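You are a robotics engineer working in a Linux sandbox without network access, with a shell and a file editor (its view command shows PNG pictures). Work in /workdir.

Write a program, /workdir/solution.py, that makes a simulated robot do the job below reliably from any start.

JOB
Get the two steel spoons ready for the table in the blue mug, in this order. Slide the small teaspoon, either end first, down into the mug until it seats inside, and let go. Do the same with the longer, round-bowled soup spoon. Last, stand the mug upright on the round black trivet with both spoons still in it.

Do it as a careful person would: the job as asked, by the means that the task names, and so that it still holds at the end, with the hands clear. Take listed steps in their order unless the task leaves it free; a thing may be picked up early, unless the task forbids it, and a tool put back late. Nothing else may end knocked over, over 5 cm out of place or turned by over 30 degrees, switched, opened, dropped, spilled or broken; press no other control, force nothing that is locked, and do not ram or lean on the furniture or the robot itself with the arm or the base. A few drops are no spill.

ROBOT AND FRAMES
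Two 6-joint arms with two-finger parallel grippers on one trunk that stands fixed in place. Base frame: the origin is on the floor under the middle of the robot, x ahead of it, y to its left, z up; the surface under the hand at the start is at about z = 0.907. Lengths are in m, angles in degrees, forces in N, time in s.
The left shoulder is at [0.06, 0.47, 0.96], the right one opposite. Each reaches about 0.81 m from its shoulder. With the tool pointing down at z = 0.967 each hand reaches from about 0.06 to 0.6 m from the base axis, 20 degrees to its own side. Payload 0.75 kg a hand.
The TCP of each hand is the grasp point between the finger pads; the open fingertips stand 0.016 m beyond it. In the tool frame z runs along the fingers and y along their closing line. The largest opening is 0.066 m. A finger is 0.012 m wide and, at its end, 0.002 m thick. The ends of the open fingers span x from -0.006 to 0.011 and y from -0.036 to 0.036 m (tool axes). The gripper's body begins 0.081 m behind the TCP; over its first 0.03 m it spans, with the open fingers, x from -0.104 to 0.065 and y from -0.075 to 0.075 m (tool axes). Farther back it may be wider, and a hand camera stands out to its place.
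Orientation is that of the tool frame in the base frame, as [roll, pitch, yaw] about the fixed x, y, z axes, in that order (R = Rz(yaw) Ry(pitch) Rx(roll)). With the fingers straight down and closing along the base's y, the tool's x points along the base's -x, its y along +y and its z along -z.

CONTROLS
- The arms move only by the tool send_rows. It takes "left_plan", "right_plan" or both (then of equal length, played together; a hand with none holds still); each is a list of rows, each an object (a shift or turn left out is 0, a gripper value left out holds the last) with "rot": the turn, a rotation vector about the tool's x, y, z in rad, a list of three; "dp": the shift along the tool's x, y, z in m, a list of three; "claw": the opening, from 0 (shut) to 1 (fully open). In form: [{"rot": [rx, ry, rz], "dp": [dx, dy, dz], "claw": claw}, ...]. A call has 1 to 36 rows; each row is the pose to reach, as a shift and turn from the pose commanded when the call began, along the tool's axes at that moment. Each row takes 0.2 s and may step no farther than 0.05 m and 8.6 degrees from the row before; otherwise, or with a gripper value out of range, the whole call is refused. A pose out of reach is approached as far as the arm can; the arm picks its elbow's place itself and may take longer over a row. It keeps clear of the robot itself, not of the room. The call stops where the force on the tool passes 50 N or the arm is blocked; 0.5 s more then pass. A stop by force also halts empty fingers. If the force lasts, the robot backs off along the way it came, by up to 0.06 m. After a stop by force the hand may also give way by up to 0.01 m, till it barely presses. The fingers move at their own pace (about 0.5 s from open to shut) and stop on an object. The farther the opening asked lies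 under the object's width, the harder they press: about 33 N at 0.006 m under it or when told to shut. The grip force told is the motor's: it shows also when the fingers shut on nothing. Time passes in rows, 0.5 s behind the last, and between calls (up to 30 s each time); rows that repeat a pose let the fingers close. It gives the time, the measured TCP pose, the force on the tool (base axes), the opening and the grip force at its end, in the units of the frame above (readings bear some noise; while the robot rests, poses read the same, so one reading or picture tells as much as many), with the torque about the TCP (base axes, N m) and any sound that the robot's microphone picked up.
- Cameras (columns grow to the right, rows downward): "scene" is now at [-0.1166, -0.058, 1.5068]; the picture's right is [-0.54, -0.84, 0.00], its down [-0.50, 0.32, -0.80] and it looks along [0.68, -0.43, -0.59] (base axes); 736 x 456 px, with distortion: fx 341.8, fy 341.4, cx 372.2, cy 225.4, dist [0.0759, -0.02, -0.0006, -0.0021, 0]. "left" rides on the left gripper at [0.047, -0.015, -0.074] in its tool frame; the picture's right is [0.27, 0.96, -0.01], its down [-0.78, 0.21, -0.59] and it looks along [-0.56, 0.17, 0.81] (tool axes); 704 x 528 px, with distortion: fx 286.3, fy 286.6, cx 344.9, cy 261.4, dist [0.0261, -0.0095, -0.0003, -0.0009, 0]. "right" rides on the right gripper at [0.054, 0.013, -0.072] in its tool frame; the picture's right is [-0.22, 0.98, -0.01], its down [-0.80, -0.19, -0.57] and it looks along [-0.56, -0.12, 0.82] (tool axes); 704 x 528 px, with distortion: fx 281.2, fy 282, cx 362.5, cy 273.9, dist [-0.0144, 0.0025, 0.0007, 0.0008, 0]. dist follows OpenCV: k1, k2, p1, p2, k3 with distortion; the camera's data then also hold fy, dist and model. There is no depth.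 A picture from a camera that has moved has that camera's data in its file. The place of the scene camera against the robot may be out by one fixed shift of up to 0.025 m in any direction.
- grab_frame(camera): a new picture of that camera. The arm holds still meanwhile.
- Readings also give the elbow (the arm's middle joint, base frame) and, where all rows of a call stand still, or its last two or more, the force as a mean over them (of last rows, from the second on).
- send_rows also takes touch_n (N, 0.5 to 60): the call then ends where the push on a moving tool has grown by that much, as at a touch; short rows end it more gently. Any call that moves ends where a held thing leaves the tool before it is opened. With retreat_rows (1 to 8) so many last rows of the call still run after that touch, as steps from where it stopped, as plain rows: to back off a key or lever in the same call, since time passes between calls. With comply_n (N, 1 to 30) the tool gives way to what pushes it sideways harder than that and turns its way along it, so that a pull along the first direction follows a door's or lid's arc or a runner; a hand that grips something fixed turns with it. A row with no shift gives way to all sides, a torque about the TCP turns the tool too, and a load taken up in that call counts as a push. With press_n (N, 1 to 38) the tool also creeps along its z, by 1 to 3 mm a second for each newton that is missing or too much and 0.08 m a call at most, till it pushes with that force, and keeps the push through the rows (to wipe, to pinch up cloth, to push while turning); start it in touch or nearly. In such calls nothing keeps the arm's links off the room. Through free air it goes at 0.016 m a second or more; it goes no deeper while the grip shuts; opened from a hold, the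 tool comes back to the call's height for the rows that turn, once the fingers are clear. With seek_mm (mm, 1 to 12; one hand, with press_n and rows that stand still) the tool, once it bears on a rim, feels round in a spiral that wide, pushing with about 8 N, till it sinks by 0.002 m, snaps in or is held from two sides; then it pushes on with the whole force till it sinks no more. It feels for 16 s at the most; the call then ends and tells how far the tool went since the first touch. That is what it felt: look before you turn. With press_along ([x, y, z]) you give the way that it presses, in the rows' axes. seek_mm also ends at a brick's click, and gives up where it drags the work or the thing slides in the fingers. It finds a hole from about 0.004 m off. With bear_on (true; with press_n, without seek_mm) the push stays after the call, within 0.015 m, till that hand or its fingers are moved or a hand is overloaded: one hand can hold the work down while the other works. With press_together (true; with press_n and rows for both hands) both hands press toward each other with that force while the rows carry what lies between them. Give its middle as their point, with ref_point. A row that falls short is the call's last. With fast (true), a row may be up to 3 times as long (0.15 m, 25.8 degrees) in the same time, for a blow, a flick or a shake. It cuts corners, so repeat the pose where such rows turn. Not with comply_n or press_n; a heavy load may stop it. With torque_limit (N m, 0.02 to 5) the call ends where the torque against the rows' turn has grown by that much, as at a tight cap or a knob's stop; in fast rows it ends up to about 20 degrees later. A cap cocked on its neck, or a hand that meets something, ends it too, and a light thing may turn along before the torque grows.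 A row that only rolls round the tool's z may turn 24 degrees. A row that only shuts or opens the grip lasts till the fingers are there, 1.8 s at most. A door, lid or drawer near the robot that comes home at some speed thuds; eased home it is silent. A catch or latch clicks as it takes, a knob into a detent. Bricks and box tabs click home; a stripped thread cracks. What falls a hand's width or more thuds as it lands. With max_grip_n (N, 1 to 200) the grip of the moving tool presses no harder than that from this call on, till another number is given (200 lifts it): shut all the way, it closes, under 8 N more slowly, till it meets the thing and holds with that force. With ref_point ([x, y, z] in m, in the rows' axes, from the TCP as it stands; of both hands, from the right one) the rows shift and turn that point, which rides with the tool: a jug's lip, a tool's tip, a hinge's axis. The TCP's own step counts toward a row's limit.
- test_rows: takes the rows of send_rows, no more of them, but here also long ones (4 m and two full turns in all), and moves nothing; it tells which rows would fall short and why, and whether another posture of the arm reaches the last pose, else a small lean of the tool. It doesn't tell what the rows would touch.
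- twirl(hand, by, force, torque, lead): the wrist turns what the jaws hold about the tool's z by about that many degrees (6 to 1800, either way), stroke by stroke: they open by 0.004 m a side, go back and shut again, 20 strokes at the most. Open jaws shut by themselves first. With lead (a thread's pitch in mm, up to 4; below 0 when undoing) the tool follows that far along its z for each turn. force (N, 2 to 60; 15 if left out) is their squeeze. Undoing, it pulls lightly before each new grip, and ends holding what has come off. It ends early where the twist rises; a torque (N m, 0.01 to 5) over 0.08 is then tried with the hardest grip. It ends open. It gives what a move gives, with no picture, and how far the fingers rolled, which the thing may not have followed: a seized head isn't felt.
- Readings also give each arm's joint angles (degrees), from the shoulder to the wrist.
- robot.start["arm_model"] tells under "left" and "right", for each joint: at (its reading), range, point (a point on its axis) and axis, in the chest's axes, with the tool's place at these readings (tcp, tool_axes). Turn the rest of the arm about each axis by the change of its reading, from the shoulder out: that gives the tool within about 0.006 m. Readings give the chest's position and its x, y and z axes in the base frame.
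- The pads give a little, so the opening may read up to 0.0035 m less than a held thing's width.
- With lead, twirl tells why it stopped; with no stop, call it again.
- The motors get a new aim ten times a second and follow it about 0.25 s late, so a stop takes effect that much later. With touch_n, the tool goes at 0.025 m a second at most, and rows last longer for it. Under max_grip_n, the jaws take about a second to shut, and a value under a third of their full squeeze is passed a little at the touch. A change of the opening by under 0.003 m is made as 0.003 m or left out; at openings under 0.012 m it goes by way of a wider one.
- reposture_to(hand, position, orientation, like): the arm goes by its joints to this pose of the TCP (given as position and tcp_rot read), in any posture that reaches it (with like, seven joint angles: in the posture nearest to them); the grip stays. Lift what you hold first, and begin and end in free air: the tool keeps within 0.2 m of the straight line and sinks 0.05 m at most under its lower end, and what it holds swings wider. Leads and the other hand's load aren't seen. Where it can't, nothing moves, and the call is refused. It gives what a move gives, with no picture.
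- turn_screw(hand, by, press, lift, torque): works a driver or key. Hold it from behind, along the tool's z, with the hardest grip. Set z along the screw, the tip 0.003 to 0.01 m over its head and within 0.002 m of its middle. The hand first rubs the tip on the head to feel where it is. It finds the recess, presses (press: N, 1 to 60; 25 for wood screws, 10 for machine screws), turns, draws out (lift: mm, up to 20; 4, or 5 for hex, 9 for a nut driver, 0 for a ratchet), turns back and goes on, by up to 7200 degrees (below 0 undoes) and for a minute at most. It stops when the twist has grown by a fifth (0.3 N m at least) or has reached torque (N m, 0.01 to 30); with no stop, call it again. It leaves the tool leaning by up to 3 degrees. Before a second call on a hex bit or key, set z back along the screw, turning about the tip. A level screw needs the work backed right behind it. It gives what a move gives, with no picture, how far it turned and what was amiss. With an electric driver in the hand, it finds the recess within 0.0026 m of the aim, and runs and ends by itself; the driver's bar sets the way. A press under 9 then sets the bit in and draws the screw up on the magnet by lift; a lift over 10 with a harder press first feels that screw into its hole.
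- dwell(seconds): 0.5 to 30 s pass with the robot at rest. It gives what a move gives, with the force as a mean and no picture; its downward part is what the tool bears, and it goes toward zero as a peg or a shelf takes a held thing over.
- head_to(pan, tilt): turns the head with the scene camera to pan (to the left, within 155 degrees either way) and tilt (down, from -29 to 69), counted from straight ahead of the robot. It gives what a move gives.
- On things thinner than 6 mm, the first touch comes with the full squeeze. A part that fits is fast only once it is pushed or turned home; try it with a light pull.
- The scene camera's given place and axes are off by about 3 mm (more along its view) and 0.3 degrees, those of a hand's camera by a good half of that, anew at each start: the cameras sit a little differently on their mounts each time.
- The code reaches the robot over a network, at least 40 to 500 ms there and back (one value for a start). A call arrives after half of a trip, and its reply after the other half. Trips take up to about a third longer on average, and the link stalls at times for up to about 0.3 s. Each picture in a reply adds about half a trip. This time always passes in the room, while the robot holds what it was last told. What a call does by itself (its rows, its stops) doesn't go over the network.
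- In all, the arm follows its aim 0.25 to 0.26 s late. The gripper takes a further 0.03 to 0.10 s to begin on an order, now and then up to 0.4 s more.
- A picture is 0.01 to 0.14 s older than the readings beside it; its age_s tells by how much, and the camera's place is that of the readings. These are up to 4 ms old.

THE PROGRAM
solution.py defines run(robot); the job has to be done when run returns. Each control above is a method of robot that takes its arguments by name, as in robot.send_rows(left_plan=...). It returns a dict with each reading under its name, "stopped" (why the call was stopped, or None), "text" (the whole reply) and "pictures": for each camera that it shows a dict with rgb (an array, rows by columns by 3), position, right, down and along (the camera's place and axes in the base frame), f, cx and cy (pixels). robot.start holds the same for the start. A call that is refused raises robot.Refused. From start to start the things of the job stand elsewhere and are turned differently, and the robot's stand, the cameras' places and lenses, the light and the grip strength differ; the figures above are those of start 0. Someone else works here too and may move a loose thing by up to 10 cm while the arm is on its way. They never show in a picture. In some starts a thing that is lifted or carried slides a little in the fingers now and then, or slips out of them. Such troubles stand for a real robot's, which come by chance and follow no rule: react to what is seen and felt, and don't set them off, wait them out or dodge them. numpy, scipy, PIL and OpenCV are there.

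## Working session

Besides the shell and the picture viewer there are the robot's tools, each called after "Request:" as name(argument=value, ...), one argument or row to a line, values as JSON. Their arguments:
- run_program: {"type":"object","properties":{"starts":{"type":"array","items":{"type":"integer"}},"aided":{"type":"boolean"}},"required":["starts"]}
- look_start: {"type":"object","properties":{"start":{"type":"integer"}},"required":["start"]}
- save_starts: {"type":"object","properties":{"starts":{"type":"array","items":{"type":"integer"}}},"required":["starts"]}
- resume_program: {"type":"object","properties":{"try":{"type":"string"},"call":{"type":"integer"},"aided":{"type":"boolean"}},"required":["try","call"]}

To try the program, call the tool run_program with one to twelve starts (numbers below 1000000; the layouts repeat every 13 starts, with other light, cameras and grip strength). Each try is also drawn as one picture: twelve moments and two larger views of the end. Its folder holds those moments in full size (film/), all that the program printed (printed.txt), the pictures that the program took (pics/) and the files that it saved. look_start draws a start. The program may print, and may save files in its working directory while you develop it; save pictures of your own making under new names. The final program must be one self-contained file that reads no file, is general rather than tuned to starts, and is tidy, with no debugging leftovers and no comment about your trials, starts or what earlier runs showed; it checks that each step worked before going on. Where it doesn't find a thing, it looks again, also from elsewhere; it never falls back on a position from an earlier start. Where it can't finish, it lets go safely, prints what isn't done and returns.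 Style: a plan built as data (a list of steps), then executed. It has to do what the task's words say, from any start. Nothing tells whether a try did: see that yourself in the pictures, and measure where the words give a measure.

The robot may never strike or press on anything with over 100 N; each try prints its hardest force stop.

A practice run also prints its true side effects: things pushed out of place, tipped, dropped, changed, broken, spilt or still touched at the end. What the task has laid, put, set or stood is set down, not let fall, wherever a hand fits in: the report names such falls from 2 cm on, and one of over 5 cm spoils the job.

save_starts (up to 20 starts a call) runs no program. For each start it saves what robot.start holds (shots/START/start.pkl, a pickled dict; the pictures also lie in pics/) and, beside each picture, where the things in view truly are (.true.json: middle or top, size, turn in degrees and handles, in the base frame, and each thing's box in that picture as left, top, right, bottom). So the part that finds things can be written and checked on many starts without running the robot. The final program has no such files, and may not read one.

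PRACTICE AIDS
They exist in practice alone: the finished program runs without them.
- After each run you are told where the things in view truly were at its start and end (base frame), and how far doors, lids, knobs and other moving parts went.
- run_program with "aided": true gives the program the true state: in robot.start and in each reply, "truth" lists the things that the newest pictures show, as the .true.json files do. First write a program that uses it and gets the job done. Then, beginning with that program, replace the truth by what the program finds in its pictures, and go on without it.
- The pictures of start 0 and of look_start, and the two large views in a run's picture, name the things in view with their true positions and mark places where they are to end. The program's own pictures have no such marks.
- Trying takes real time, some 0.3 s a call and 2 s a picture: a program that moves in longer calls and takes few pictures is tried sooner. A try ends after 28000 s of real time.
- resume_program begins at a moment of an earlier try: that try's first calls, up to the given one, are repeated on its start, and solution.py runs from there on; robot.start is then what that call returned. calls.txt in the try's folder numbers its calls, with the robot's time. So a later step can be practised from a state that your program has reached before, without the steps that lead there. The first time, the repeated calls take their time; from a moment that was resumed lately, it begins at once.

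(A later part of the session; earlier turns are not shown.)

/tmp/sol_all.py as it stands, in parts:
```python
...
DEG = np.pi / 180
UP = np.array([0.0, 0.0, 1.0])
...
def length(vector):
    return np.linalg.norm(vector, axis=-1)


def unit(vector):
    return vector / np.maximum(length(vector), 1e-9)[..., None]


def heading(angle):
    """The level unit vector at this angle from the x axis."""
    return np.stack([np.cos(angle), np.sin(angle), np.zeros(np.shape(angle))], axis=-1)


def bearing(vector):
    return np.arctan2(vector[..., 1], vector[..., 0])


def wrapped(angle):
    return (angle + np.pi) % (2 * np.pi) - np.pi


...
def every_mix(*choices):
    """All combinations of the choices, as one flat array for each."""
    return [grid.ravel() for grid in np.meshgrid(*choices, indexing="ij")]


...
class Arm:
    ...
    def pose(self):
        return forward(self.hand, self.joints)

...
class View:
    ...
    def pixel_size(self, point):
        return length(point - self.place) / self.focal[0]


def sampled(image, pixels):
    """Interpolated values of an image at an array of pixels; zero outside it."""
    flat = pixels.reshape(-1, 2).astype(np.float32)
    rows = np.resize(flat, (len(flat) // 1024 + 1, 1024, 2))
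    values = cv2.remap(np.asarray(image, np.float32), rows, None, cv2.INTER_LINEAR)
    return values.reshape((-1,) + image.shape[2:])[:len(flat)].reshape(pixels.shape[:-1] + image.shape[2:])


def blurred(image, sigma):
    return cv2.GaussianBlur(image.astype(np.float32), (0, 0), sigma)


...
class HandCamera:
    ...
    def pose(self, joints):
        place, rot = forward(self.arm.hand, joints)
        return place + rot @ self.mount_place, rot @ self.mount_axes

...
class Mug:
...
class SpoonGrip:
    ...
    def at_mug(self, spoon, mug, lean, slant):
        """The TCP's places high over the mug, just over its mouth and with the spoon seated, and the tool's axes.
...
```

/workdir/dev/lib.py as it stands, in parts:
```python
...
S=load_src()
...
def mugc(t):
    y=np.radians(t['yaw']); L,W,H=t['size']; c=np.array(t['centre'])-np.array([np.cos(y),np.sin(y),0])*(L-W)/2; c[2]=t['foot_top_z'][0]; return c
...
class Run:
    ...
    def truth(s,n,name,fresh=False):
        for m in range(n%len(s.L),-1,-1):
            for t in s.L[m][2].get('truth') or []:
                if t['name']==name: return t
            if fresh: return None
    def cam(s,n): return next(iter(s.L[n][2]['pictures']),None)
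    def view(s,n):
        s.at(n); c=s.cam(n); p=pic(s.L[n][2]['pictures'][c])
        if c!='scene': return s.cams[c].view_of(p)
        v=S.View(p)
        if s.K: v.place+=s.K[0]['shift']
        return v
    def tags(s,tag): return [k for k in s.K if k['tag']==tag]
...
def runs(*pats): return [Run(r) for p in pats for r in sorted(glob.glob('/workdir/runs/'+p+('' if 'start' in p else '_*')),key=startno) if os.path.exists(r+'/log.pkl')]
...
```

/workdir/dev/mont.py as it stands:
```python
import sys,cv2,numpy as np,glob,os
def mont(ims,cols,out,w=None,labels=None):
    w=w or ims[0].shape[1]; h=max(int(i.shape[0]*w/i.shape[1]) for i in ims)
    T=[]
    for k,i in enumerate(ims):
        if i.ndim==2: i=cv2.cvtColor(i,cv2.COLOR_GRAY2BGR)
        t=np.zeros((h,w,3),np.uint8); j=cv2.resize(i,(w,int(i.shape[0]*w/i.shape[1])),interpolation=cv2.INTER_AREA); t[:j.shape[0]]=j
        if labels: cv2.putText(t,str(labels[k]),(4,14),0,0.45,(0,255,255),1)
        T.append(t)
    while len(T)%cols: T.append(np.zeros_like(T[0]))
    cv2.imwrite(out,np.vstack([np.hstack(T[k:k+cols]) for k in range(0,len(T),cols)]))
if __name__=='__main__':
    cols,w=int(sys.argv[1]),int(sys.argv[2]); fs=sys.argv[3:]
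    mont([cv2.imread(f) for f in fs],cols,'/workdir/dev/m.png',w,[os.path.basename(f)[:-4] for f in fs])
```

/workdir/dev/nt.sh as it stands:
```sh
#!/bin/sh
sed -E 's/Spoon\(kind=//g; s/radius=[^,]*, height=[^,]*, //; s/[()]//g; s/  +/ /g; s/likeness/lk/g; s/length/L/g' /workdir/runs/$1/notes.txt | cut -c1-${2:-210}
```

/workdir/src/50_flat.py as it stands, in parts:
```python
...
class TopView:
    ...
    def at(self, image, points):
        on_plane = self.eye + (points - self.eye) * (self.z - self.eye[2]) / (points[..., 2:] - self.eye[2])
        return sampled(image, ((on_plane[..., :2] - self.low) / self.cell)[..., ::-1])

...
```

```bash
cd /workdir/dev; cat > t_x.py <<'E'
from lib import *
for R in runs('020','021'):
  for k in R.tags('seated'):
    a=[o['n'] for o in R.tags('over') if o['n']<k['n']][-1]
    tl=[R.truth(n,'mug')['tilt'] for n in range(a,k['n']+6)]
    if max(tl)>2: print(R.name,k['more'][0].kind.name,a,k['n'],tl)
E
python3 t_x.py; ./nt.sh 021_start39 200 | tail -32
```

```text
71 refit teaspoon, tip=[ 0.522, -0.160, 0.908], yaw=1.801, L=0.134, lk=0.598
73 refit teaspoon, tip=[ 0.522, -0.161, 0.908], yaw=1.803, L=0.134, lk=0.549
88 level -0.004
89 last teaspoon, tip=[ 0.520, -0.154, 0.904], yaw=1.814, L=0.134, lk=0.548
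92 insertion 0.0 -10.0 22.0
95 watch [[-0.000, 0.000, -0. ], [0. , 0.000, 0. ]]
95 in hand 0.523 0.523 -2.0 0.0 -0.005
99 watch [[ 0.000, 0.000, -0. ], [ 0.000, -0. , 0. ]]
99 in hand 0.609 0.609 -2.0 -3.0 0.0
112 seated [-0.000 -0.000 -0.009]
125 observe Mugfoot=[ 0.380, -0.195, 0.908], handle=2.181 [ 0.565 -0.477 0.926] [soup, tip=[ 0.336, -0.350, 0.908], yaw=1.414, L=0.168, lk=0.728]
125 handle 0.694 -16.000
125 STEP seat the soup spoon in the mug
125 grip 0.0 SpoonGriphand='right', back=0.102, tilt=0.349, roll=0.0, skew=0.0
127 refit soup, tip=[ 0.333, -0.346, 0.908], yaw=1.411, L=0.168, lk=0.545
129 refit soup, tip=[ 0.333, -0.348, 0.908], yaw=1.416, L=0.168, lk=0.533
140 level -0.003
141 last soup, tip=[ 0.336, -0.338, 0.904], yaw=1.407, L=0.168, lk=0.442
143 insertion 0.0 -29.999 22.0
146 watch [[-0.000, -0.000, 0. ], [-0.000, 0.000, 0. ]]
146 in hand 0.736 0.736 -2.0 -3.0 -0.005
150 watch [[-0.001, 0.000, -0. ], [0.000, 0. , 0. ]]
150 in hand 0.652 0.652 -2.0 -3.0 -0.005
165 seated [ 0.000 -0.000 -0.006]
178 observe Mugfoot=[ 0.352, -0.181, 0.908], handle=2.094 [ 0.565 -0.477 0.926] []
178 handle 0.403 -39.999
178 STEP stand the mug on the trivet
178 mug grip 0.287 MugGriphand='right', azimuth=-1.117, tilt=0.349, side=-1
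181 follow Mugfoot=[ 0.352, -0.180, 0.908], handle=2.094
183 follow Mugfoot=[ 0.354, -0.179, 0.907], handle=2.094
238 down [-0.000 -0.000 -0.006 ]
251 observe Mugfoot=[ 0.565, -0.477, 0.926], handle=2.007 [ 0.565 -0.477 0.926] []
```

```bash
cd /workdir/dev; cat > t_x.py <<'E'
from lib import *
R=Run('021_start39')
for n in list(range(150,180))+[200,238,251]:
    t=R.truth(n,'soup spoon'); m=R.truth(n,'mug'); t2=R.truth(n,'teaspoon')
    print(n,R.L[n][3][-28:],(np.array(t['centre'])-mugc(m))*1000,t['tilt'],t['yaw'],np.round((np.array(t['foot_top_z'])-m['foot_top_z'][0])*1000),'|',t2['tilt'],t2['yaw'],np.round((np.array(t2['foot_top_z'])-m['foot_top_z'][0])*1000))
print(t,m)
E
python3 t_x.py
```

```text
150 ned_up/still_views/look/look [ 22.918 -18.816 194.   ] 69 148.0 [112. 277.] | 58 167.0 [  1. 123.]
151 _into_mug/creep/slide/follow [ 21.918 -18.816 183.   ] 69 148.0 [101. 266.] | 58 167.0 [  1. 123.]
152 _into_mug/creep/slide/follow [ 18.918 -17.816 167.   ] 69 148.0 [ 85. 250.] | 58 167.0 [  1. 123.]
153 _into_mug/creep/slide/follow [ 17.918 -14.816 148.   ] 69 148.0 [ 66. 231.] | 58 167.0 [  1. 123.]
154 _into_mug/creep/slide/follow [ 16.918 -14.816 132.   ] 69 150.0 [ 49. 214.] | 58 167.0 [  1. 123.]
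155 _into_mug/creep/slide/follow [ 12.918 -12.816 119.   ] 67 149.0 [ 37. 201.] | 58 167.0 [  1. 123.]
156 _into_mug/creep/slide/follow [ 11.918 -10.816 108.   ] 61 149.0 [ 29. 187.] | 58 176.0 [  1. 123.]
157 r_into_mug/sink/slide/follow [ 12.918 -10.816 108.   ] 60 149.0 [ 29. 186.] | 58 175.0 [  1. 123.]
158 r_into_mug/sink/slide/follow [ 16.167 -13.625 105.   ] 56 148.0 [ 30. 181.] | 58 174.0 [  1. 123.]
159 r_into_mug/sink/slide/follow [ 22.935 -16.077 103.   ] 50 149.0 [ 32. 174.] | 58 172.0 [  1. 123.]
160 r_into_mug/sink/slide/follow [ 23.935 -18.077 101.   ] 47 149.0 [ 32. 170.] | 58 171.0 [  1. 123.]
161 r_into_mug/sink/slide/follow [ 27.196 -18.904  99.   ] 44 149.0 [ 34. 165.] | 58 171.0 [  1. 124.]
162 r_into_mug/sink/slide/follow [ 30.461 -19.735  97.   ] 40 148.0 [ 35. 159.] | 59 170.0 [  1. 124.]
163 r_into_mug/sink/slide/follow [ 31.461 -21.735  96.   ] 38 149.0 [ 36. 155.] | 59 170.0 [  1. 124.]
164 to_mug/ease_off/slide/follow [ 32.461 -21.735  95.   ] 38 149.0 [ 36. 155.] | 59 170.0 [  1. 124.]
165 to_mug/ease_off/slide/follow [ 32.461 -21.735  95.   ] 38 149.0 [ 36. 155.] | 59 170.0 [  1. 124.]
166 g/seat_spoon/let_go/set_jaws [ 29.461 -25.735  92.   ] 41 148.0 [ 28. 156.] | 60 174.0 [  1. 126.]
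167 eat_spoon/creep/slide/follow [ 29.461 -25.735  92.   ] 41 148.0 [ 28. 156.] | 60 174.0 [  1. 126.]
168 eat_spoon/creep/slide/follow [ 29.461 -25.735  92.   ] 41 148.0 [ 28. 156.] | 60 174.0 [  1. 126.]
169 eat_spoon/creep/slide/follow [ 29.461 -25.735  92.   ] 41 148.0 [ 28. 156.] | 60 174.0 [  1. 126.]
170 eat_spoon/creep/slide/follow [ 29.461 -25.735  92.   ] 41 148.0 [ 28. 156.] | 60 174.0 [  1. 126.]
171 eat_spoon/creep/slide/follow [ 29.461 -25.735  92.   ] 41 148.0 [ 28. 156.] | 60 174.0 [  1. 126.]
172 eat_spoon/creep/slide/follow [ 29.461 -25.735  92.   ] 41 148.0 [ 28. 156.] | 60 174.0 [  1. 126.]
173 eat_spoon/creep/slide/follow [ 29.461 -25.735  92.   ] 41 148.0 [ 28. 156.] | 60 174.0 [  1. 126.]
174 poon/step_back/travel/follow [ 29.461 -25.735  92.   ] 41 148.0 [ 28. 156.] | 60 174.0 [  1. 126.]
175 eat_spoon/step_back/set_jaws [ 29.461 -25.735  92.   ] 41 148.0 [ 28. 156.] | 60 174.0 [  1. 126.]
176 spoon/step_back/observe/look [ 29.461 -25.735  92.   ] 41 148.0 [ 28. 156.] | 60 174.0 [  1. 126.]
177 /step_back/observe/look/look [ 29.461 -25.735  92.   ] 41 148.0 [ 28. 156.] | 60 174.0 [  1. 126.]
178 /step_back/observe/look/look [ 29.461 -25.735  92.   ] 41 148.0 [ 28. 156.] | 60 174.0 [  1. 126.]
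179 e_mug/take_mug/travel/follow [ 29.461 -25.735  92.   ] 41 148.0 [ 28. 156.] | 60 174.0 [  1. 126.]
200 mug_down/carry_mug/look/look [ 29.729 -24.571  94.   ] 42 147.0 [ 29. 158.] | 61 173.0 [  2. 128.]
238 g_down/ease_off/slide/follow [ 26.273 -26.257  95.   ] 43 143.0 [ 29. 161.] | 63 168.0 [  3. 130.]
251 /step_back/observe/look/look [ 11.55  -19.107  77.   ] 59 136.0 [ -3. 157.] | 64 159.0 [  1. 130.]
{'name': 'soup spoon', 'centre': [0.581, -0.498, 1.001], 'size': [0.17, 0.043, 0.018], 'yaw': 136.0, 'tilt': 59, 'foot_top_z': [0.921, 1.081], 'handles': [[0.59, -0.507, 1.021]]} {'name': 'mug', 'centre': [0.561, -0.463, 0.97], 'size': [0.111, 0.075, 0.091], 'yaw': 118.0, 'tilt': 0, 'foot_top_z': [0.924, 1.015], 'handles': [[0.537, -0.417, 0.977]]}
```

```bash
cd /workdir/dev; cat > se.py <<'E'
from lib import *
# seating of each spoon: lean against the teaspoon, lowest point over the mug's foot and elevation after release and at the end
rows=[]
for R in runs(*sys.argv[1:]):
  for k in R.tags('seated'):
    sp,g,lean,sl=k['more']; nm=sp.kind.name
    ob=[o['n'] for o in R.tags('observe') if o['n']>k['n']]
    if not ob: continue
    def st(n,nm=nm):
        t=R.truth(n,nm); m=R.truth(n,'mug'); el=np.radians(t['tilt']); 
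        tip=t['centre'][2]-t['size'][0]/2*abs(np.sin(el))-m['foot_top_z'][0]
        return f"{tip*1000:3.0f}/{t['tilt']:3d}"
    a=[o['n'] for o in R.tags('over') if o['n']<k['n']][-1]
    d=np.nan
    if nm!='teaspoon':
        t=R.truth(a,'teaspoon'); m=R.truth(a,'mug'); tl=S.bearing(np.array(t['centre'])-mugc(m)); d=np.degrees(S.wrapped(lean-tl))
        est=np.degrees(S.wrapped(k['scene'].standing.get(S.TEASPOON,np.nan)-tl))
        rows.append((abs(d),f"{R.name[1:3]}.{R.name[9:]:3} d{d:5.0f} (err{est:4.0f}) s{np.degrees(sl):2.0f} held {st(k['n'])} after {st(ob[0])} end {st(-1)} | tea {st(a,'teaspoon')} {st(ob[0],'teaspoon')} {st(-1,'teaspoon')}"))
for r in sorted(rows): print(r[1])
E
python3 se.py 016 017 018 019 020 021
```

```text
21.9   d    0 (err  -6) s22 held  11/ 68 after   5/ 53 end   4/ 53 | tea   7/ 54   5/ 62   1/ 65
21.39  d   -2 (err  12) s22 held  43/ 38 after  36/ 41 end   4/ 59 | tea   5/ 58   5/ 60   5/ 64
18.6   d   -2 (err -12) s15 held   6/ 74 after   5/ 59 end   5/ 54 | tea   6/ 57   6/ 63   3/ 66
18.0   d   10 (err   6) s22 held  19/ 57 after   4/ 61 end   5/ 58 | tea   6/ 57   3/ 65   3/ 66
18.2   d   13 (err -33) s22 held   5/ 72 after   6/ 56 end   6/ 56 | tea   6/ 57   2/ 68   2/ 69
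20.26  d   15 (err   1) s22 held   5/ 61 after   5/ 56 end   5/ 57 | tea   6/ 57   4/ 65   3/ 68
19.37  d   18 (err -16) s22 held   5/ 61 after   6/ 55 end   6/ 55 | tea   7/ 56   3/ 67   3/ 66
20.35  d  -24 (err -10) s 8 held   5/ 53 after   5/ 53 end   5/ 52 | tea  -5/ 96  -2/104  -4/101
18.5   d   30 (err   2) s 8 held   7/ 78 after   5/ 54 end   6/ 53 | tea   6/ 55   1/ 67   5/ 61
20.28  d   31 (err  -1) s15 held   6/ 62 after   5/ 57 end   5/ 57 | tea   6/ 65   5/ 65   6/ 64
18.8   d   38 (err  -6) s22 held   7/ 68 after   6/ 59 end   6/ 58 | tea   7/ 59   3/ 69   5/ 65
19.33  d   41 (err  -7) s22 held   7/ 62 after   6/ 59 end   6/ 60 | tea   7/ 68   7/ 65   6/ 61
20.37  d   43 (err  15) s22 held   5/ 60 after   6/ 55 end   6/ 55 | tea   6/ 57   3/ 67   3/ 67
18.9   d   50 (err  -2) s 8 held  27/ 90 after   1/ 62 end   4/ 56 | tea   7/ 54   7/ 54   6/ 53
21.26  d  -52 (err   6) s22 held   4/ 64 after   5/ 56 end   6/ 56 | tea   6/ 57   0/ 72   1/ 70
20.32  d   52 (err -18) s15 held   1/ 98 after   3/ 65 end   5/ 54 | tea   6/ 55   6/ 57   5/ 58
20.31  d   52 (err   4) s22 held   7/ 58 after   6/ 53 end   6/ 53 | tea   5/ 56   2/ 66   5/ 61
19.30  d   58 (err   8) s15 held   6/ 63 after   6/ 60 end   6/ 60 | tea   6/ 68   7/ 71   6/ 70
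21.40  d   67 (err  13) s15 held   7/ 62 after   6/ 57 end   6/ 57 | tea   7/ 57   6/ 62   6/ 61
21.36  d   68 (err  -0) s22 held   6/ 68 after   6/ 55 end   5/ 56 | tea   8/120  -3/ 89   6/ 56
19.27  d   74 (err  12) s15 held   8/ 60 after   7/ 57 end   6/ 57 | tea   7/ 57   7/ 59   6/ 58
21.38  d   86 (err  -2) s 8 held   6/ 80 after   5/ 61 end   5/ 60 | tea   7/ 66   5/ 69   4/ 69
18.10  d  103 (err   5) s15 held   7/ 74 after   6/ 55 end   5/ 55 | tea   5/ 66   2/ 72   6/ 59
19.29  d  112 (err  18) s 8 held   9/ 70 after   6/ 59 end   5/ 60 | tea   7/ 60   7/ 60   7/ 60
20.34  d  113 (err  19) s15 held   5/ 63 after   5/ 58 end   5/ 58 | tea   5/ 61   7/ 59   7/ 59
```

```bash
cd /workdir/dev; cat > t_x.py <<'E'
from lib import *
rows=[]
for R in runs('018','019','020','021'):
  for k in R.tags('seated'):
    sp,g,lean,sl=k['more']; nm=sp.kind.name; n=k['n']
    (hi,ov,se),rot=g.at_mug(sp,k['scene'].mug,lean,sl)
    a=[o['n'] for o in R.tags('over') if o['n']<n][-1]
    t=R.truth(n,nm); m=R.truth(n,'mug'); tip=t['centre'][2]-t['size'][0]/2*abs(np.sin(np.radians(t['tilt'])))-m['foot_top_z'][0]
    sh=S.length(mugc(m)-mugc(R.truth(a,'mug'))); h=R.at(n).arms[g.hand].pose[0][2]-se[2]
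    rows.append((h+0.8*sh,f"{R.name[1:3]}.{R.name[9:]:3}{nm[:3]} h{h*1000:4.0f} sh{sh*1000:3.0f} tip{tip*1000:3.0f} el {R.truth(a,nm)['tilt']}>{t['tilt']}"))
rows.sort()
for i in range(0,len(rows),2): print(' | '.join(f"{r[0]*1000:3.0f} {r[1]}" for r in rows[i:i+2]))
E
python3 t_x.py; sed -n '/^def new_gleam/,$p' ../src/50_flat.py
```

```text
-13 19.33 sou h -14 sh  1 tip  7 el 71>62 |  -9 21.40 tea h  -9 sh  0 tip  7 el 69>58
 -8 20.34 sou h -15 sh  9 tip  5 el 75>63 |  -8 20.28 sou h -13 sh  7 tip  6 el 76>62
 -7 20.34 tea h  -7 sh  0 tip  7 el 70>68 |  -7 20.31 tea h  -8 sh  1 tip  8 el 87>85
 -7 20.26 tea h -10 sh  4 tip  5 el 69>58 |  -6 21.9  sou h  -7 sh  0 tip 11 el 68>68
 -6 21.36 sou h  -6 sh  0 tip  6 el 73>68 |  -6 20.37 tea h  -7 sh  1 tip  7 el 83>76
 -6 21.38 sou h  -6 sh  1 tip  6 el 82>80 |  -5 21.39 tea h -10 sh  5 tip  6 el 68>60
 -5 21.26 tea h -10 sh  6 tip  6 el 72>57 |  -5 20.26 sou h  -9 sh  5 tip  5 el 69>61
 -4 18.5  tea h  -4 sh  0 tip  7 el 81>74 |  -4 18.0  tea h  -4 sh  0 tip  6 el 69>62
 -3 21.9  tea h  -9 sh  7 tip  6 el 76>61 |  -3 18.9  tea h  -3 sh  0 tip  6 el 71>65
 -3 20.38 tea h  -3 sh  0 tip  7 el 75>70 |  -3 18.10 sou h  -4 sh  1 tip  7 el 75>74
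 -3 18.6  tea h  -3 sh  0 tip  6 el 69>63 |  -3 18.6  sou h  -3 sh  0 tip  6 el 75>74
 -3 20.37 sou h -10 sh  9 tip  5 el 69>60 |  -2 18.9  sou h  -2 sh  0 tip 27 el 90>90
 -2 18.8  sou h  -2 sh  0 tip  7 el 67>68 |  -2 18.2  tea h  -2 sh  0 tip  2 el 85>98
 -2 20.32 tea h  -8 sh  8 tip  7 el 68>57 |  -2 18.8  tea h  -2 sh  0 tip  7 el 68>69
 -2 19.29 sou h -13 sh 14 tip  9 el 83>70 |  -1 19.30 tea h  -2 sh  1 tip  6 el 82>82
 -1 18.2  sou h  -1 sh  0 tip  5 el 71>72 |  -1 18.5  sou h  -1 sh  0 tip  7 el 83>78
 -1 18.10 tea h  -1 sh  0 tip  7 el 76>75 |  -1 19.29 tea h  -6 sh  7 tip  7 el 68>60
 -0 20.31 sou h -12 sh 15 tip  7 el 68>58 |  -0 19.30 sou h  -8 sh 10 tip  6 el 74>63
 -0 19.27 tea h  -5 sh  6 tip  7 el 71>57 |   0 20.28 tea h   0 sh  0 tip  7 el 82>80
  1 19.37 sou h  -6 sh  9 tip  5 el 68>61 |   2 20.35 tea h -10 sh 15 tip -5 el 77>97
  2 21.38 tea h   2 sh  0 tip  6 el 77>75 |   3 21.36 tea h   3 sh  0 tip  8 el 102>102
  3 21.26 sou h  -5 sh  9 tip  4 el 71>64 |   3 19.37 tea h   2 sh  1 tip 13 el 82>82
  4 20.35 sou h -32 sh 46 tip  5 el 83>53 |   6 21.40 sou h -12 sh 22 tip  7 el 75>62
  6 18.0  sou h  -2 sh 10 tip 19 el 69>57 |   8 19.27 sou h -12 sh 25 tip  8 el 76>60
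 11 19.33 tea h  11 sh  0 tip 15 el 83>84 |  14 19.34 tea h   0 sh 18 tip 32 el 97>135
 19 21.39 sou h  -6 sh 32 tip 43 el 69>38 |  21 20.32 sou h  -1 sh 26 tip  1 el 79>98
def new_gleam(before, now, mug):
    """From 0 to 1: where something small and bright has come into a still camera's view, near the mug."""
    pixel = now.pixel_size(mug.mouth)
    old, new = blurred(before.grey, 0.7) + 10, blurred(now.grey, 0.7) + 10
    dull = np.maximum(cv2.dilate(old, disc(1)) * np.median(new / old), cv2.morphologyEx(new, cv2.MORPH_OPEN, disc(0.014 / pixel)))
    return blurred(np.clip((new / dull - 1.15) / 0.6, 0, 1) * beside_mug(now, mug), 0.003 / pixel)


def slipped_grip(spoon, grip, rot, watching):
    """The grip as it now is, if the held spoon's bowl gleams clearly elsewhere than this grip puts it, else None.

    `watching` lists views, each with its new gleam and the TCP's place as that camera would have it.
    """
    droops, skews, slides = every_mix(np.arange(-16, 75 - grip.tilt / DEG, 2) * DEG, np.arange(-12, 13, 3) * DEG, np.arange(-6, 5) * 0.005)
    kind, trials = spoon.kind, replace(grip, back=grip.back + slides, tilt=grip.tilt + droops, skew=skews)
    hollow = np.column_stack([kind.solid(kind.bowl(-0.06))[:, :2], np.full(20, 0.045)])
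    bowl = np.vstack([kind.solid(kind.bowl(-0.015)), hollow, kind.solid(kind.handle(0)[:8])])
    points = trials.in_hand(spoon, bowl)
    scores = sum(view.at(gleam, place + points @ rot.T).mean(axis=1) for view, gleam, place in watching)
    scores = scores * (1 - (skews / (22 * DEG))**2 - abs(slides) / 0.2 - abs(droops) / (300 * DEG))
    unshifted, best = length((points - grip.in_hand(spoon, bowl)).mean(axis=1)) < 0.008, scores.argmax()
    note('in hand', scores[best], scores[unshifted].max(), droops[best] / DEG, skews[best] / DEG, slides[best])  #DEV
    if scores[best] < max(0.15, 1.4 * scores[unshifted].max()):
        return None
    return replace(grip, back=grip.back + 0.7 * slides[best], tilt=trials.tilt[best], skew=skews[best])


@dataclass
class Trivet:
    top: np.ndarray
    radius: float
    likeness: float = 0.0

    HEIGHT = 0.018


def trivet_pattern(radius, yaw, cell):
    """A ring with seven bars from above: iron light, gaps dark."""
    half = int(1.15 * radius / cell)
    x, y = np.mgrid[-half:half + 1, -half:half + 1] * cell
    out = np.hypot(x, y) / radius
    bars = np.cos(2 * np.pi * (x * np.cos(yaw) + y * np.sin(yaw)) / (0.225 * radius))
    return blurred(np.where(out < 0.89, bars - 0.3, 0.6 * (out < 1)), 0.7)


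def find_trivet(view, level, low=WORK_LOW, high=WORK_HIGH):
    """The trivet between two corners."""
    top = TopView(view, low - 0.11, high + 0.11, 0.0025, level + Trivet.HEIGHT)
    if top.seen.sum() < 1000:
        return None
    pale = top.light > np.percentile(top.light[top.seen > 0], 35) + 0.8
    dark = top.seen * (cv2.dilate(pale.astype(np.uint8), disc(3)) == 0)
    relief = (np.clip(top.light - top.smoothed(top.light, dark, 0.025), -0.25, 0.25) * dark).astype(np.float32)
    best = Trivet(None, 0.0)
    for radius in np.arange(0.076, 0.106, 0.003):
        area = np.ones_like(trivet_pattern(radius, 0, top.cell))
        strength = np.sqrt(np.maximum(cv2.matchTemplate(relief**2, area, cv2.TM_CCORR), 0) + 0.002 * area.size)
        for yaw in np.arange(36) * 5 * DEG:
            pattern = trivet_pattern(radius, yaw, top.cell)
            score = cv2.matchTemplate(relief, pattern / np.linalg.norm(pattern), cv2.TM_CCORR) / strength
            if score.max() > best.likeness:
                row, column = np.array(np.unravel_index(score.argmax(), score.shape)) + len(pattern) // 2
                best = Trivet(top.points[row, column], radius, score.max())
    return best if best.likeness > 0.35 else None
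```

```bash
cd /workdir/dev; cat > t_sl.py <<'E'
from lib import *
from sol import *
def fnh(before, after, L, mug0):
    leans, sways, slants = every_mix(np.arange(90) * 4 * DEG, np.arange(-45, 46, 9) * DEG, np.arange(14, 66, 3) * DEG)
    out = L - 0.108
    shafts = np.linspace(out - 0.05, out, 16)[:, None] * (np.cos(slants)[:,None]*UP + np.sin(slants)[:, None] * heading(leans + sways))[:, None]
    def streaks(view, mug, aside=0.0):
        pixels = view.pixels(mug.mouth + (mug.radius - Mug.WALL) * heading(leans)[:, None] + shafts)
        across = unit(pixels[:, -1:] - pixels[:, :1])[..., ::-1] * [-1, 1] / view.pixel_size(mug.mouth)
        light = blurred(np.log(view.grey + 8), 0.8)
        left, middle, right = (sampled(light, pixels + (aside + side) * across) for side in (-0.008, 0, 0.008))
        return np.clip((abs(2 * middle - left - right) - abs(left - right)) / 0.3, 0, 1)
    gains = [(streaks(*new) - np.max([streaks(*old, aside) for aside in (-0.002, 0, 0.002)], axis=0)).mean(axis=1)
             for old, new in zip(before, after) if old[1] and new[1]]
    gain = np.mean(gains or [0 * leans], axis=0); b=gain.argmax()
    return gain.max(), wrapped(leans[b])/DEG, sways[b]/DEG, slants[b]/DEG, gain[slants<45*DEG].max()
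for R in runs('018','019','020','021'):
  for k in R.tags('seated'):
    sp=k['more'][0]
    if sp.kind.name=='teaspoon': continue
    O=R.tags('observe'); a=[o for o in O if o['n']<k['n']][-1]; b=[o for o in O if o['n']>k['n']][0]
    def sight(o): return [(R.view(n),o['more'][0][R.cam(n)]) for n in range(o['n']-2,o['n']+1)]
    try: print(R.name,90-R.truth(b['n'],'soup spoon')['tilt'],np.array(fnh(sight(a),sight(b),sp.length,None)))
    except Exception as e: print(R.name,e)
E
python3 t_sl.py
```

```text
018_start0 29 [  0.563 -48.     36.     38.      0.563]
018_start2 34 [ 0.587 20.     0.    47.     0.57 ]
018_start5 36 [ 0.582 12.    -9.    44.     0.582]
018_start6 31 [ 0.737 36.    -9.    32.     0.737]
018_start8 31 [  0.606  32.    -18.     41.      0.606]
018_start9 28 [ 0.552 64.    27.    47.     0.466]
018_start10 35 [  0.583 120.    -27.     53.      0.543]
019_start27 33 [ 0.65 24.    0.   44.    0.65]
019_start29 31 [ 0.556 36.    -9.    41.     0.556]
019_start30 30 [  0.594 -36.      9.     41.      0.594]
019_start33 31 [  0.707  24.    -18.     41.      0.707]
019_start37 35 [ 0.709  4.     0.    44.     0.709]
020_start26 34 [  0.584   0.    -18.     44.      0.584]
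020_start28 33 [ 0.68 24.    0.   41.    0.68]
020_start31 37 [ 0.675 20.     0.    47.     0.574]
020_start32 25 [ 0.881 52.    45.    38.     0.881]
020_start34 32 [ 0.828  4.    18.    41.     0.828]
020_start35 37 [   0.377 -152.      36.      47.       0.291]
020_start37 35 [ 0.491  0.    -9.    44.     0.491]
021_start9 37 [  0.742 108.     -9.     47.      0.595]
021_start26 34 [ 0.796 16.     0.    41.     0.796]
021_start36 35 [  0.599  88.    -18.     50.      0.555]
021_start38 29 [ 0.642 80.     0.    38.     0.642]
021_start39 49 [  0.816 -48.     18.     62.      0.459]
021_start40 33 [ 0.719 16.    18.    50.     0.628]
```

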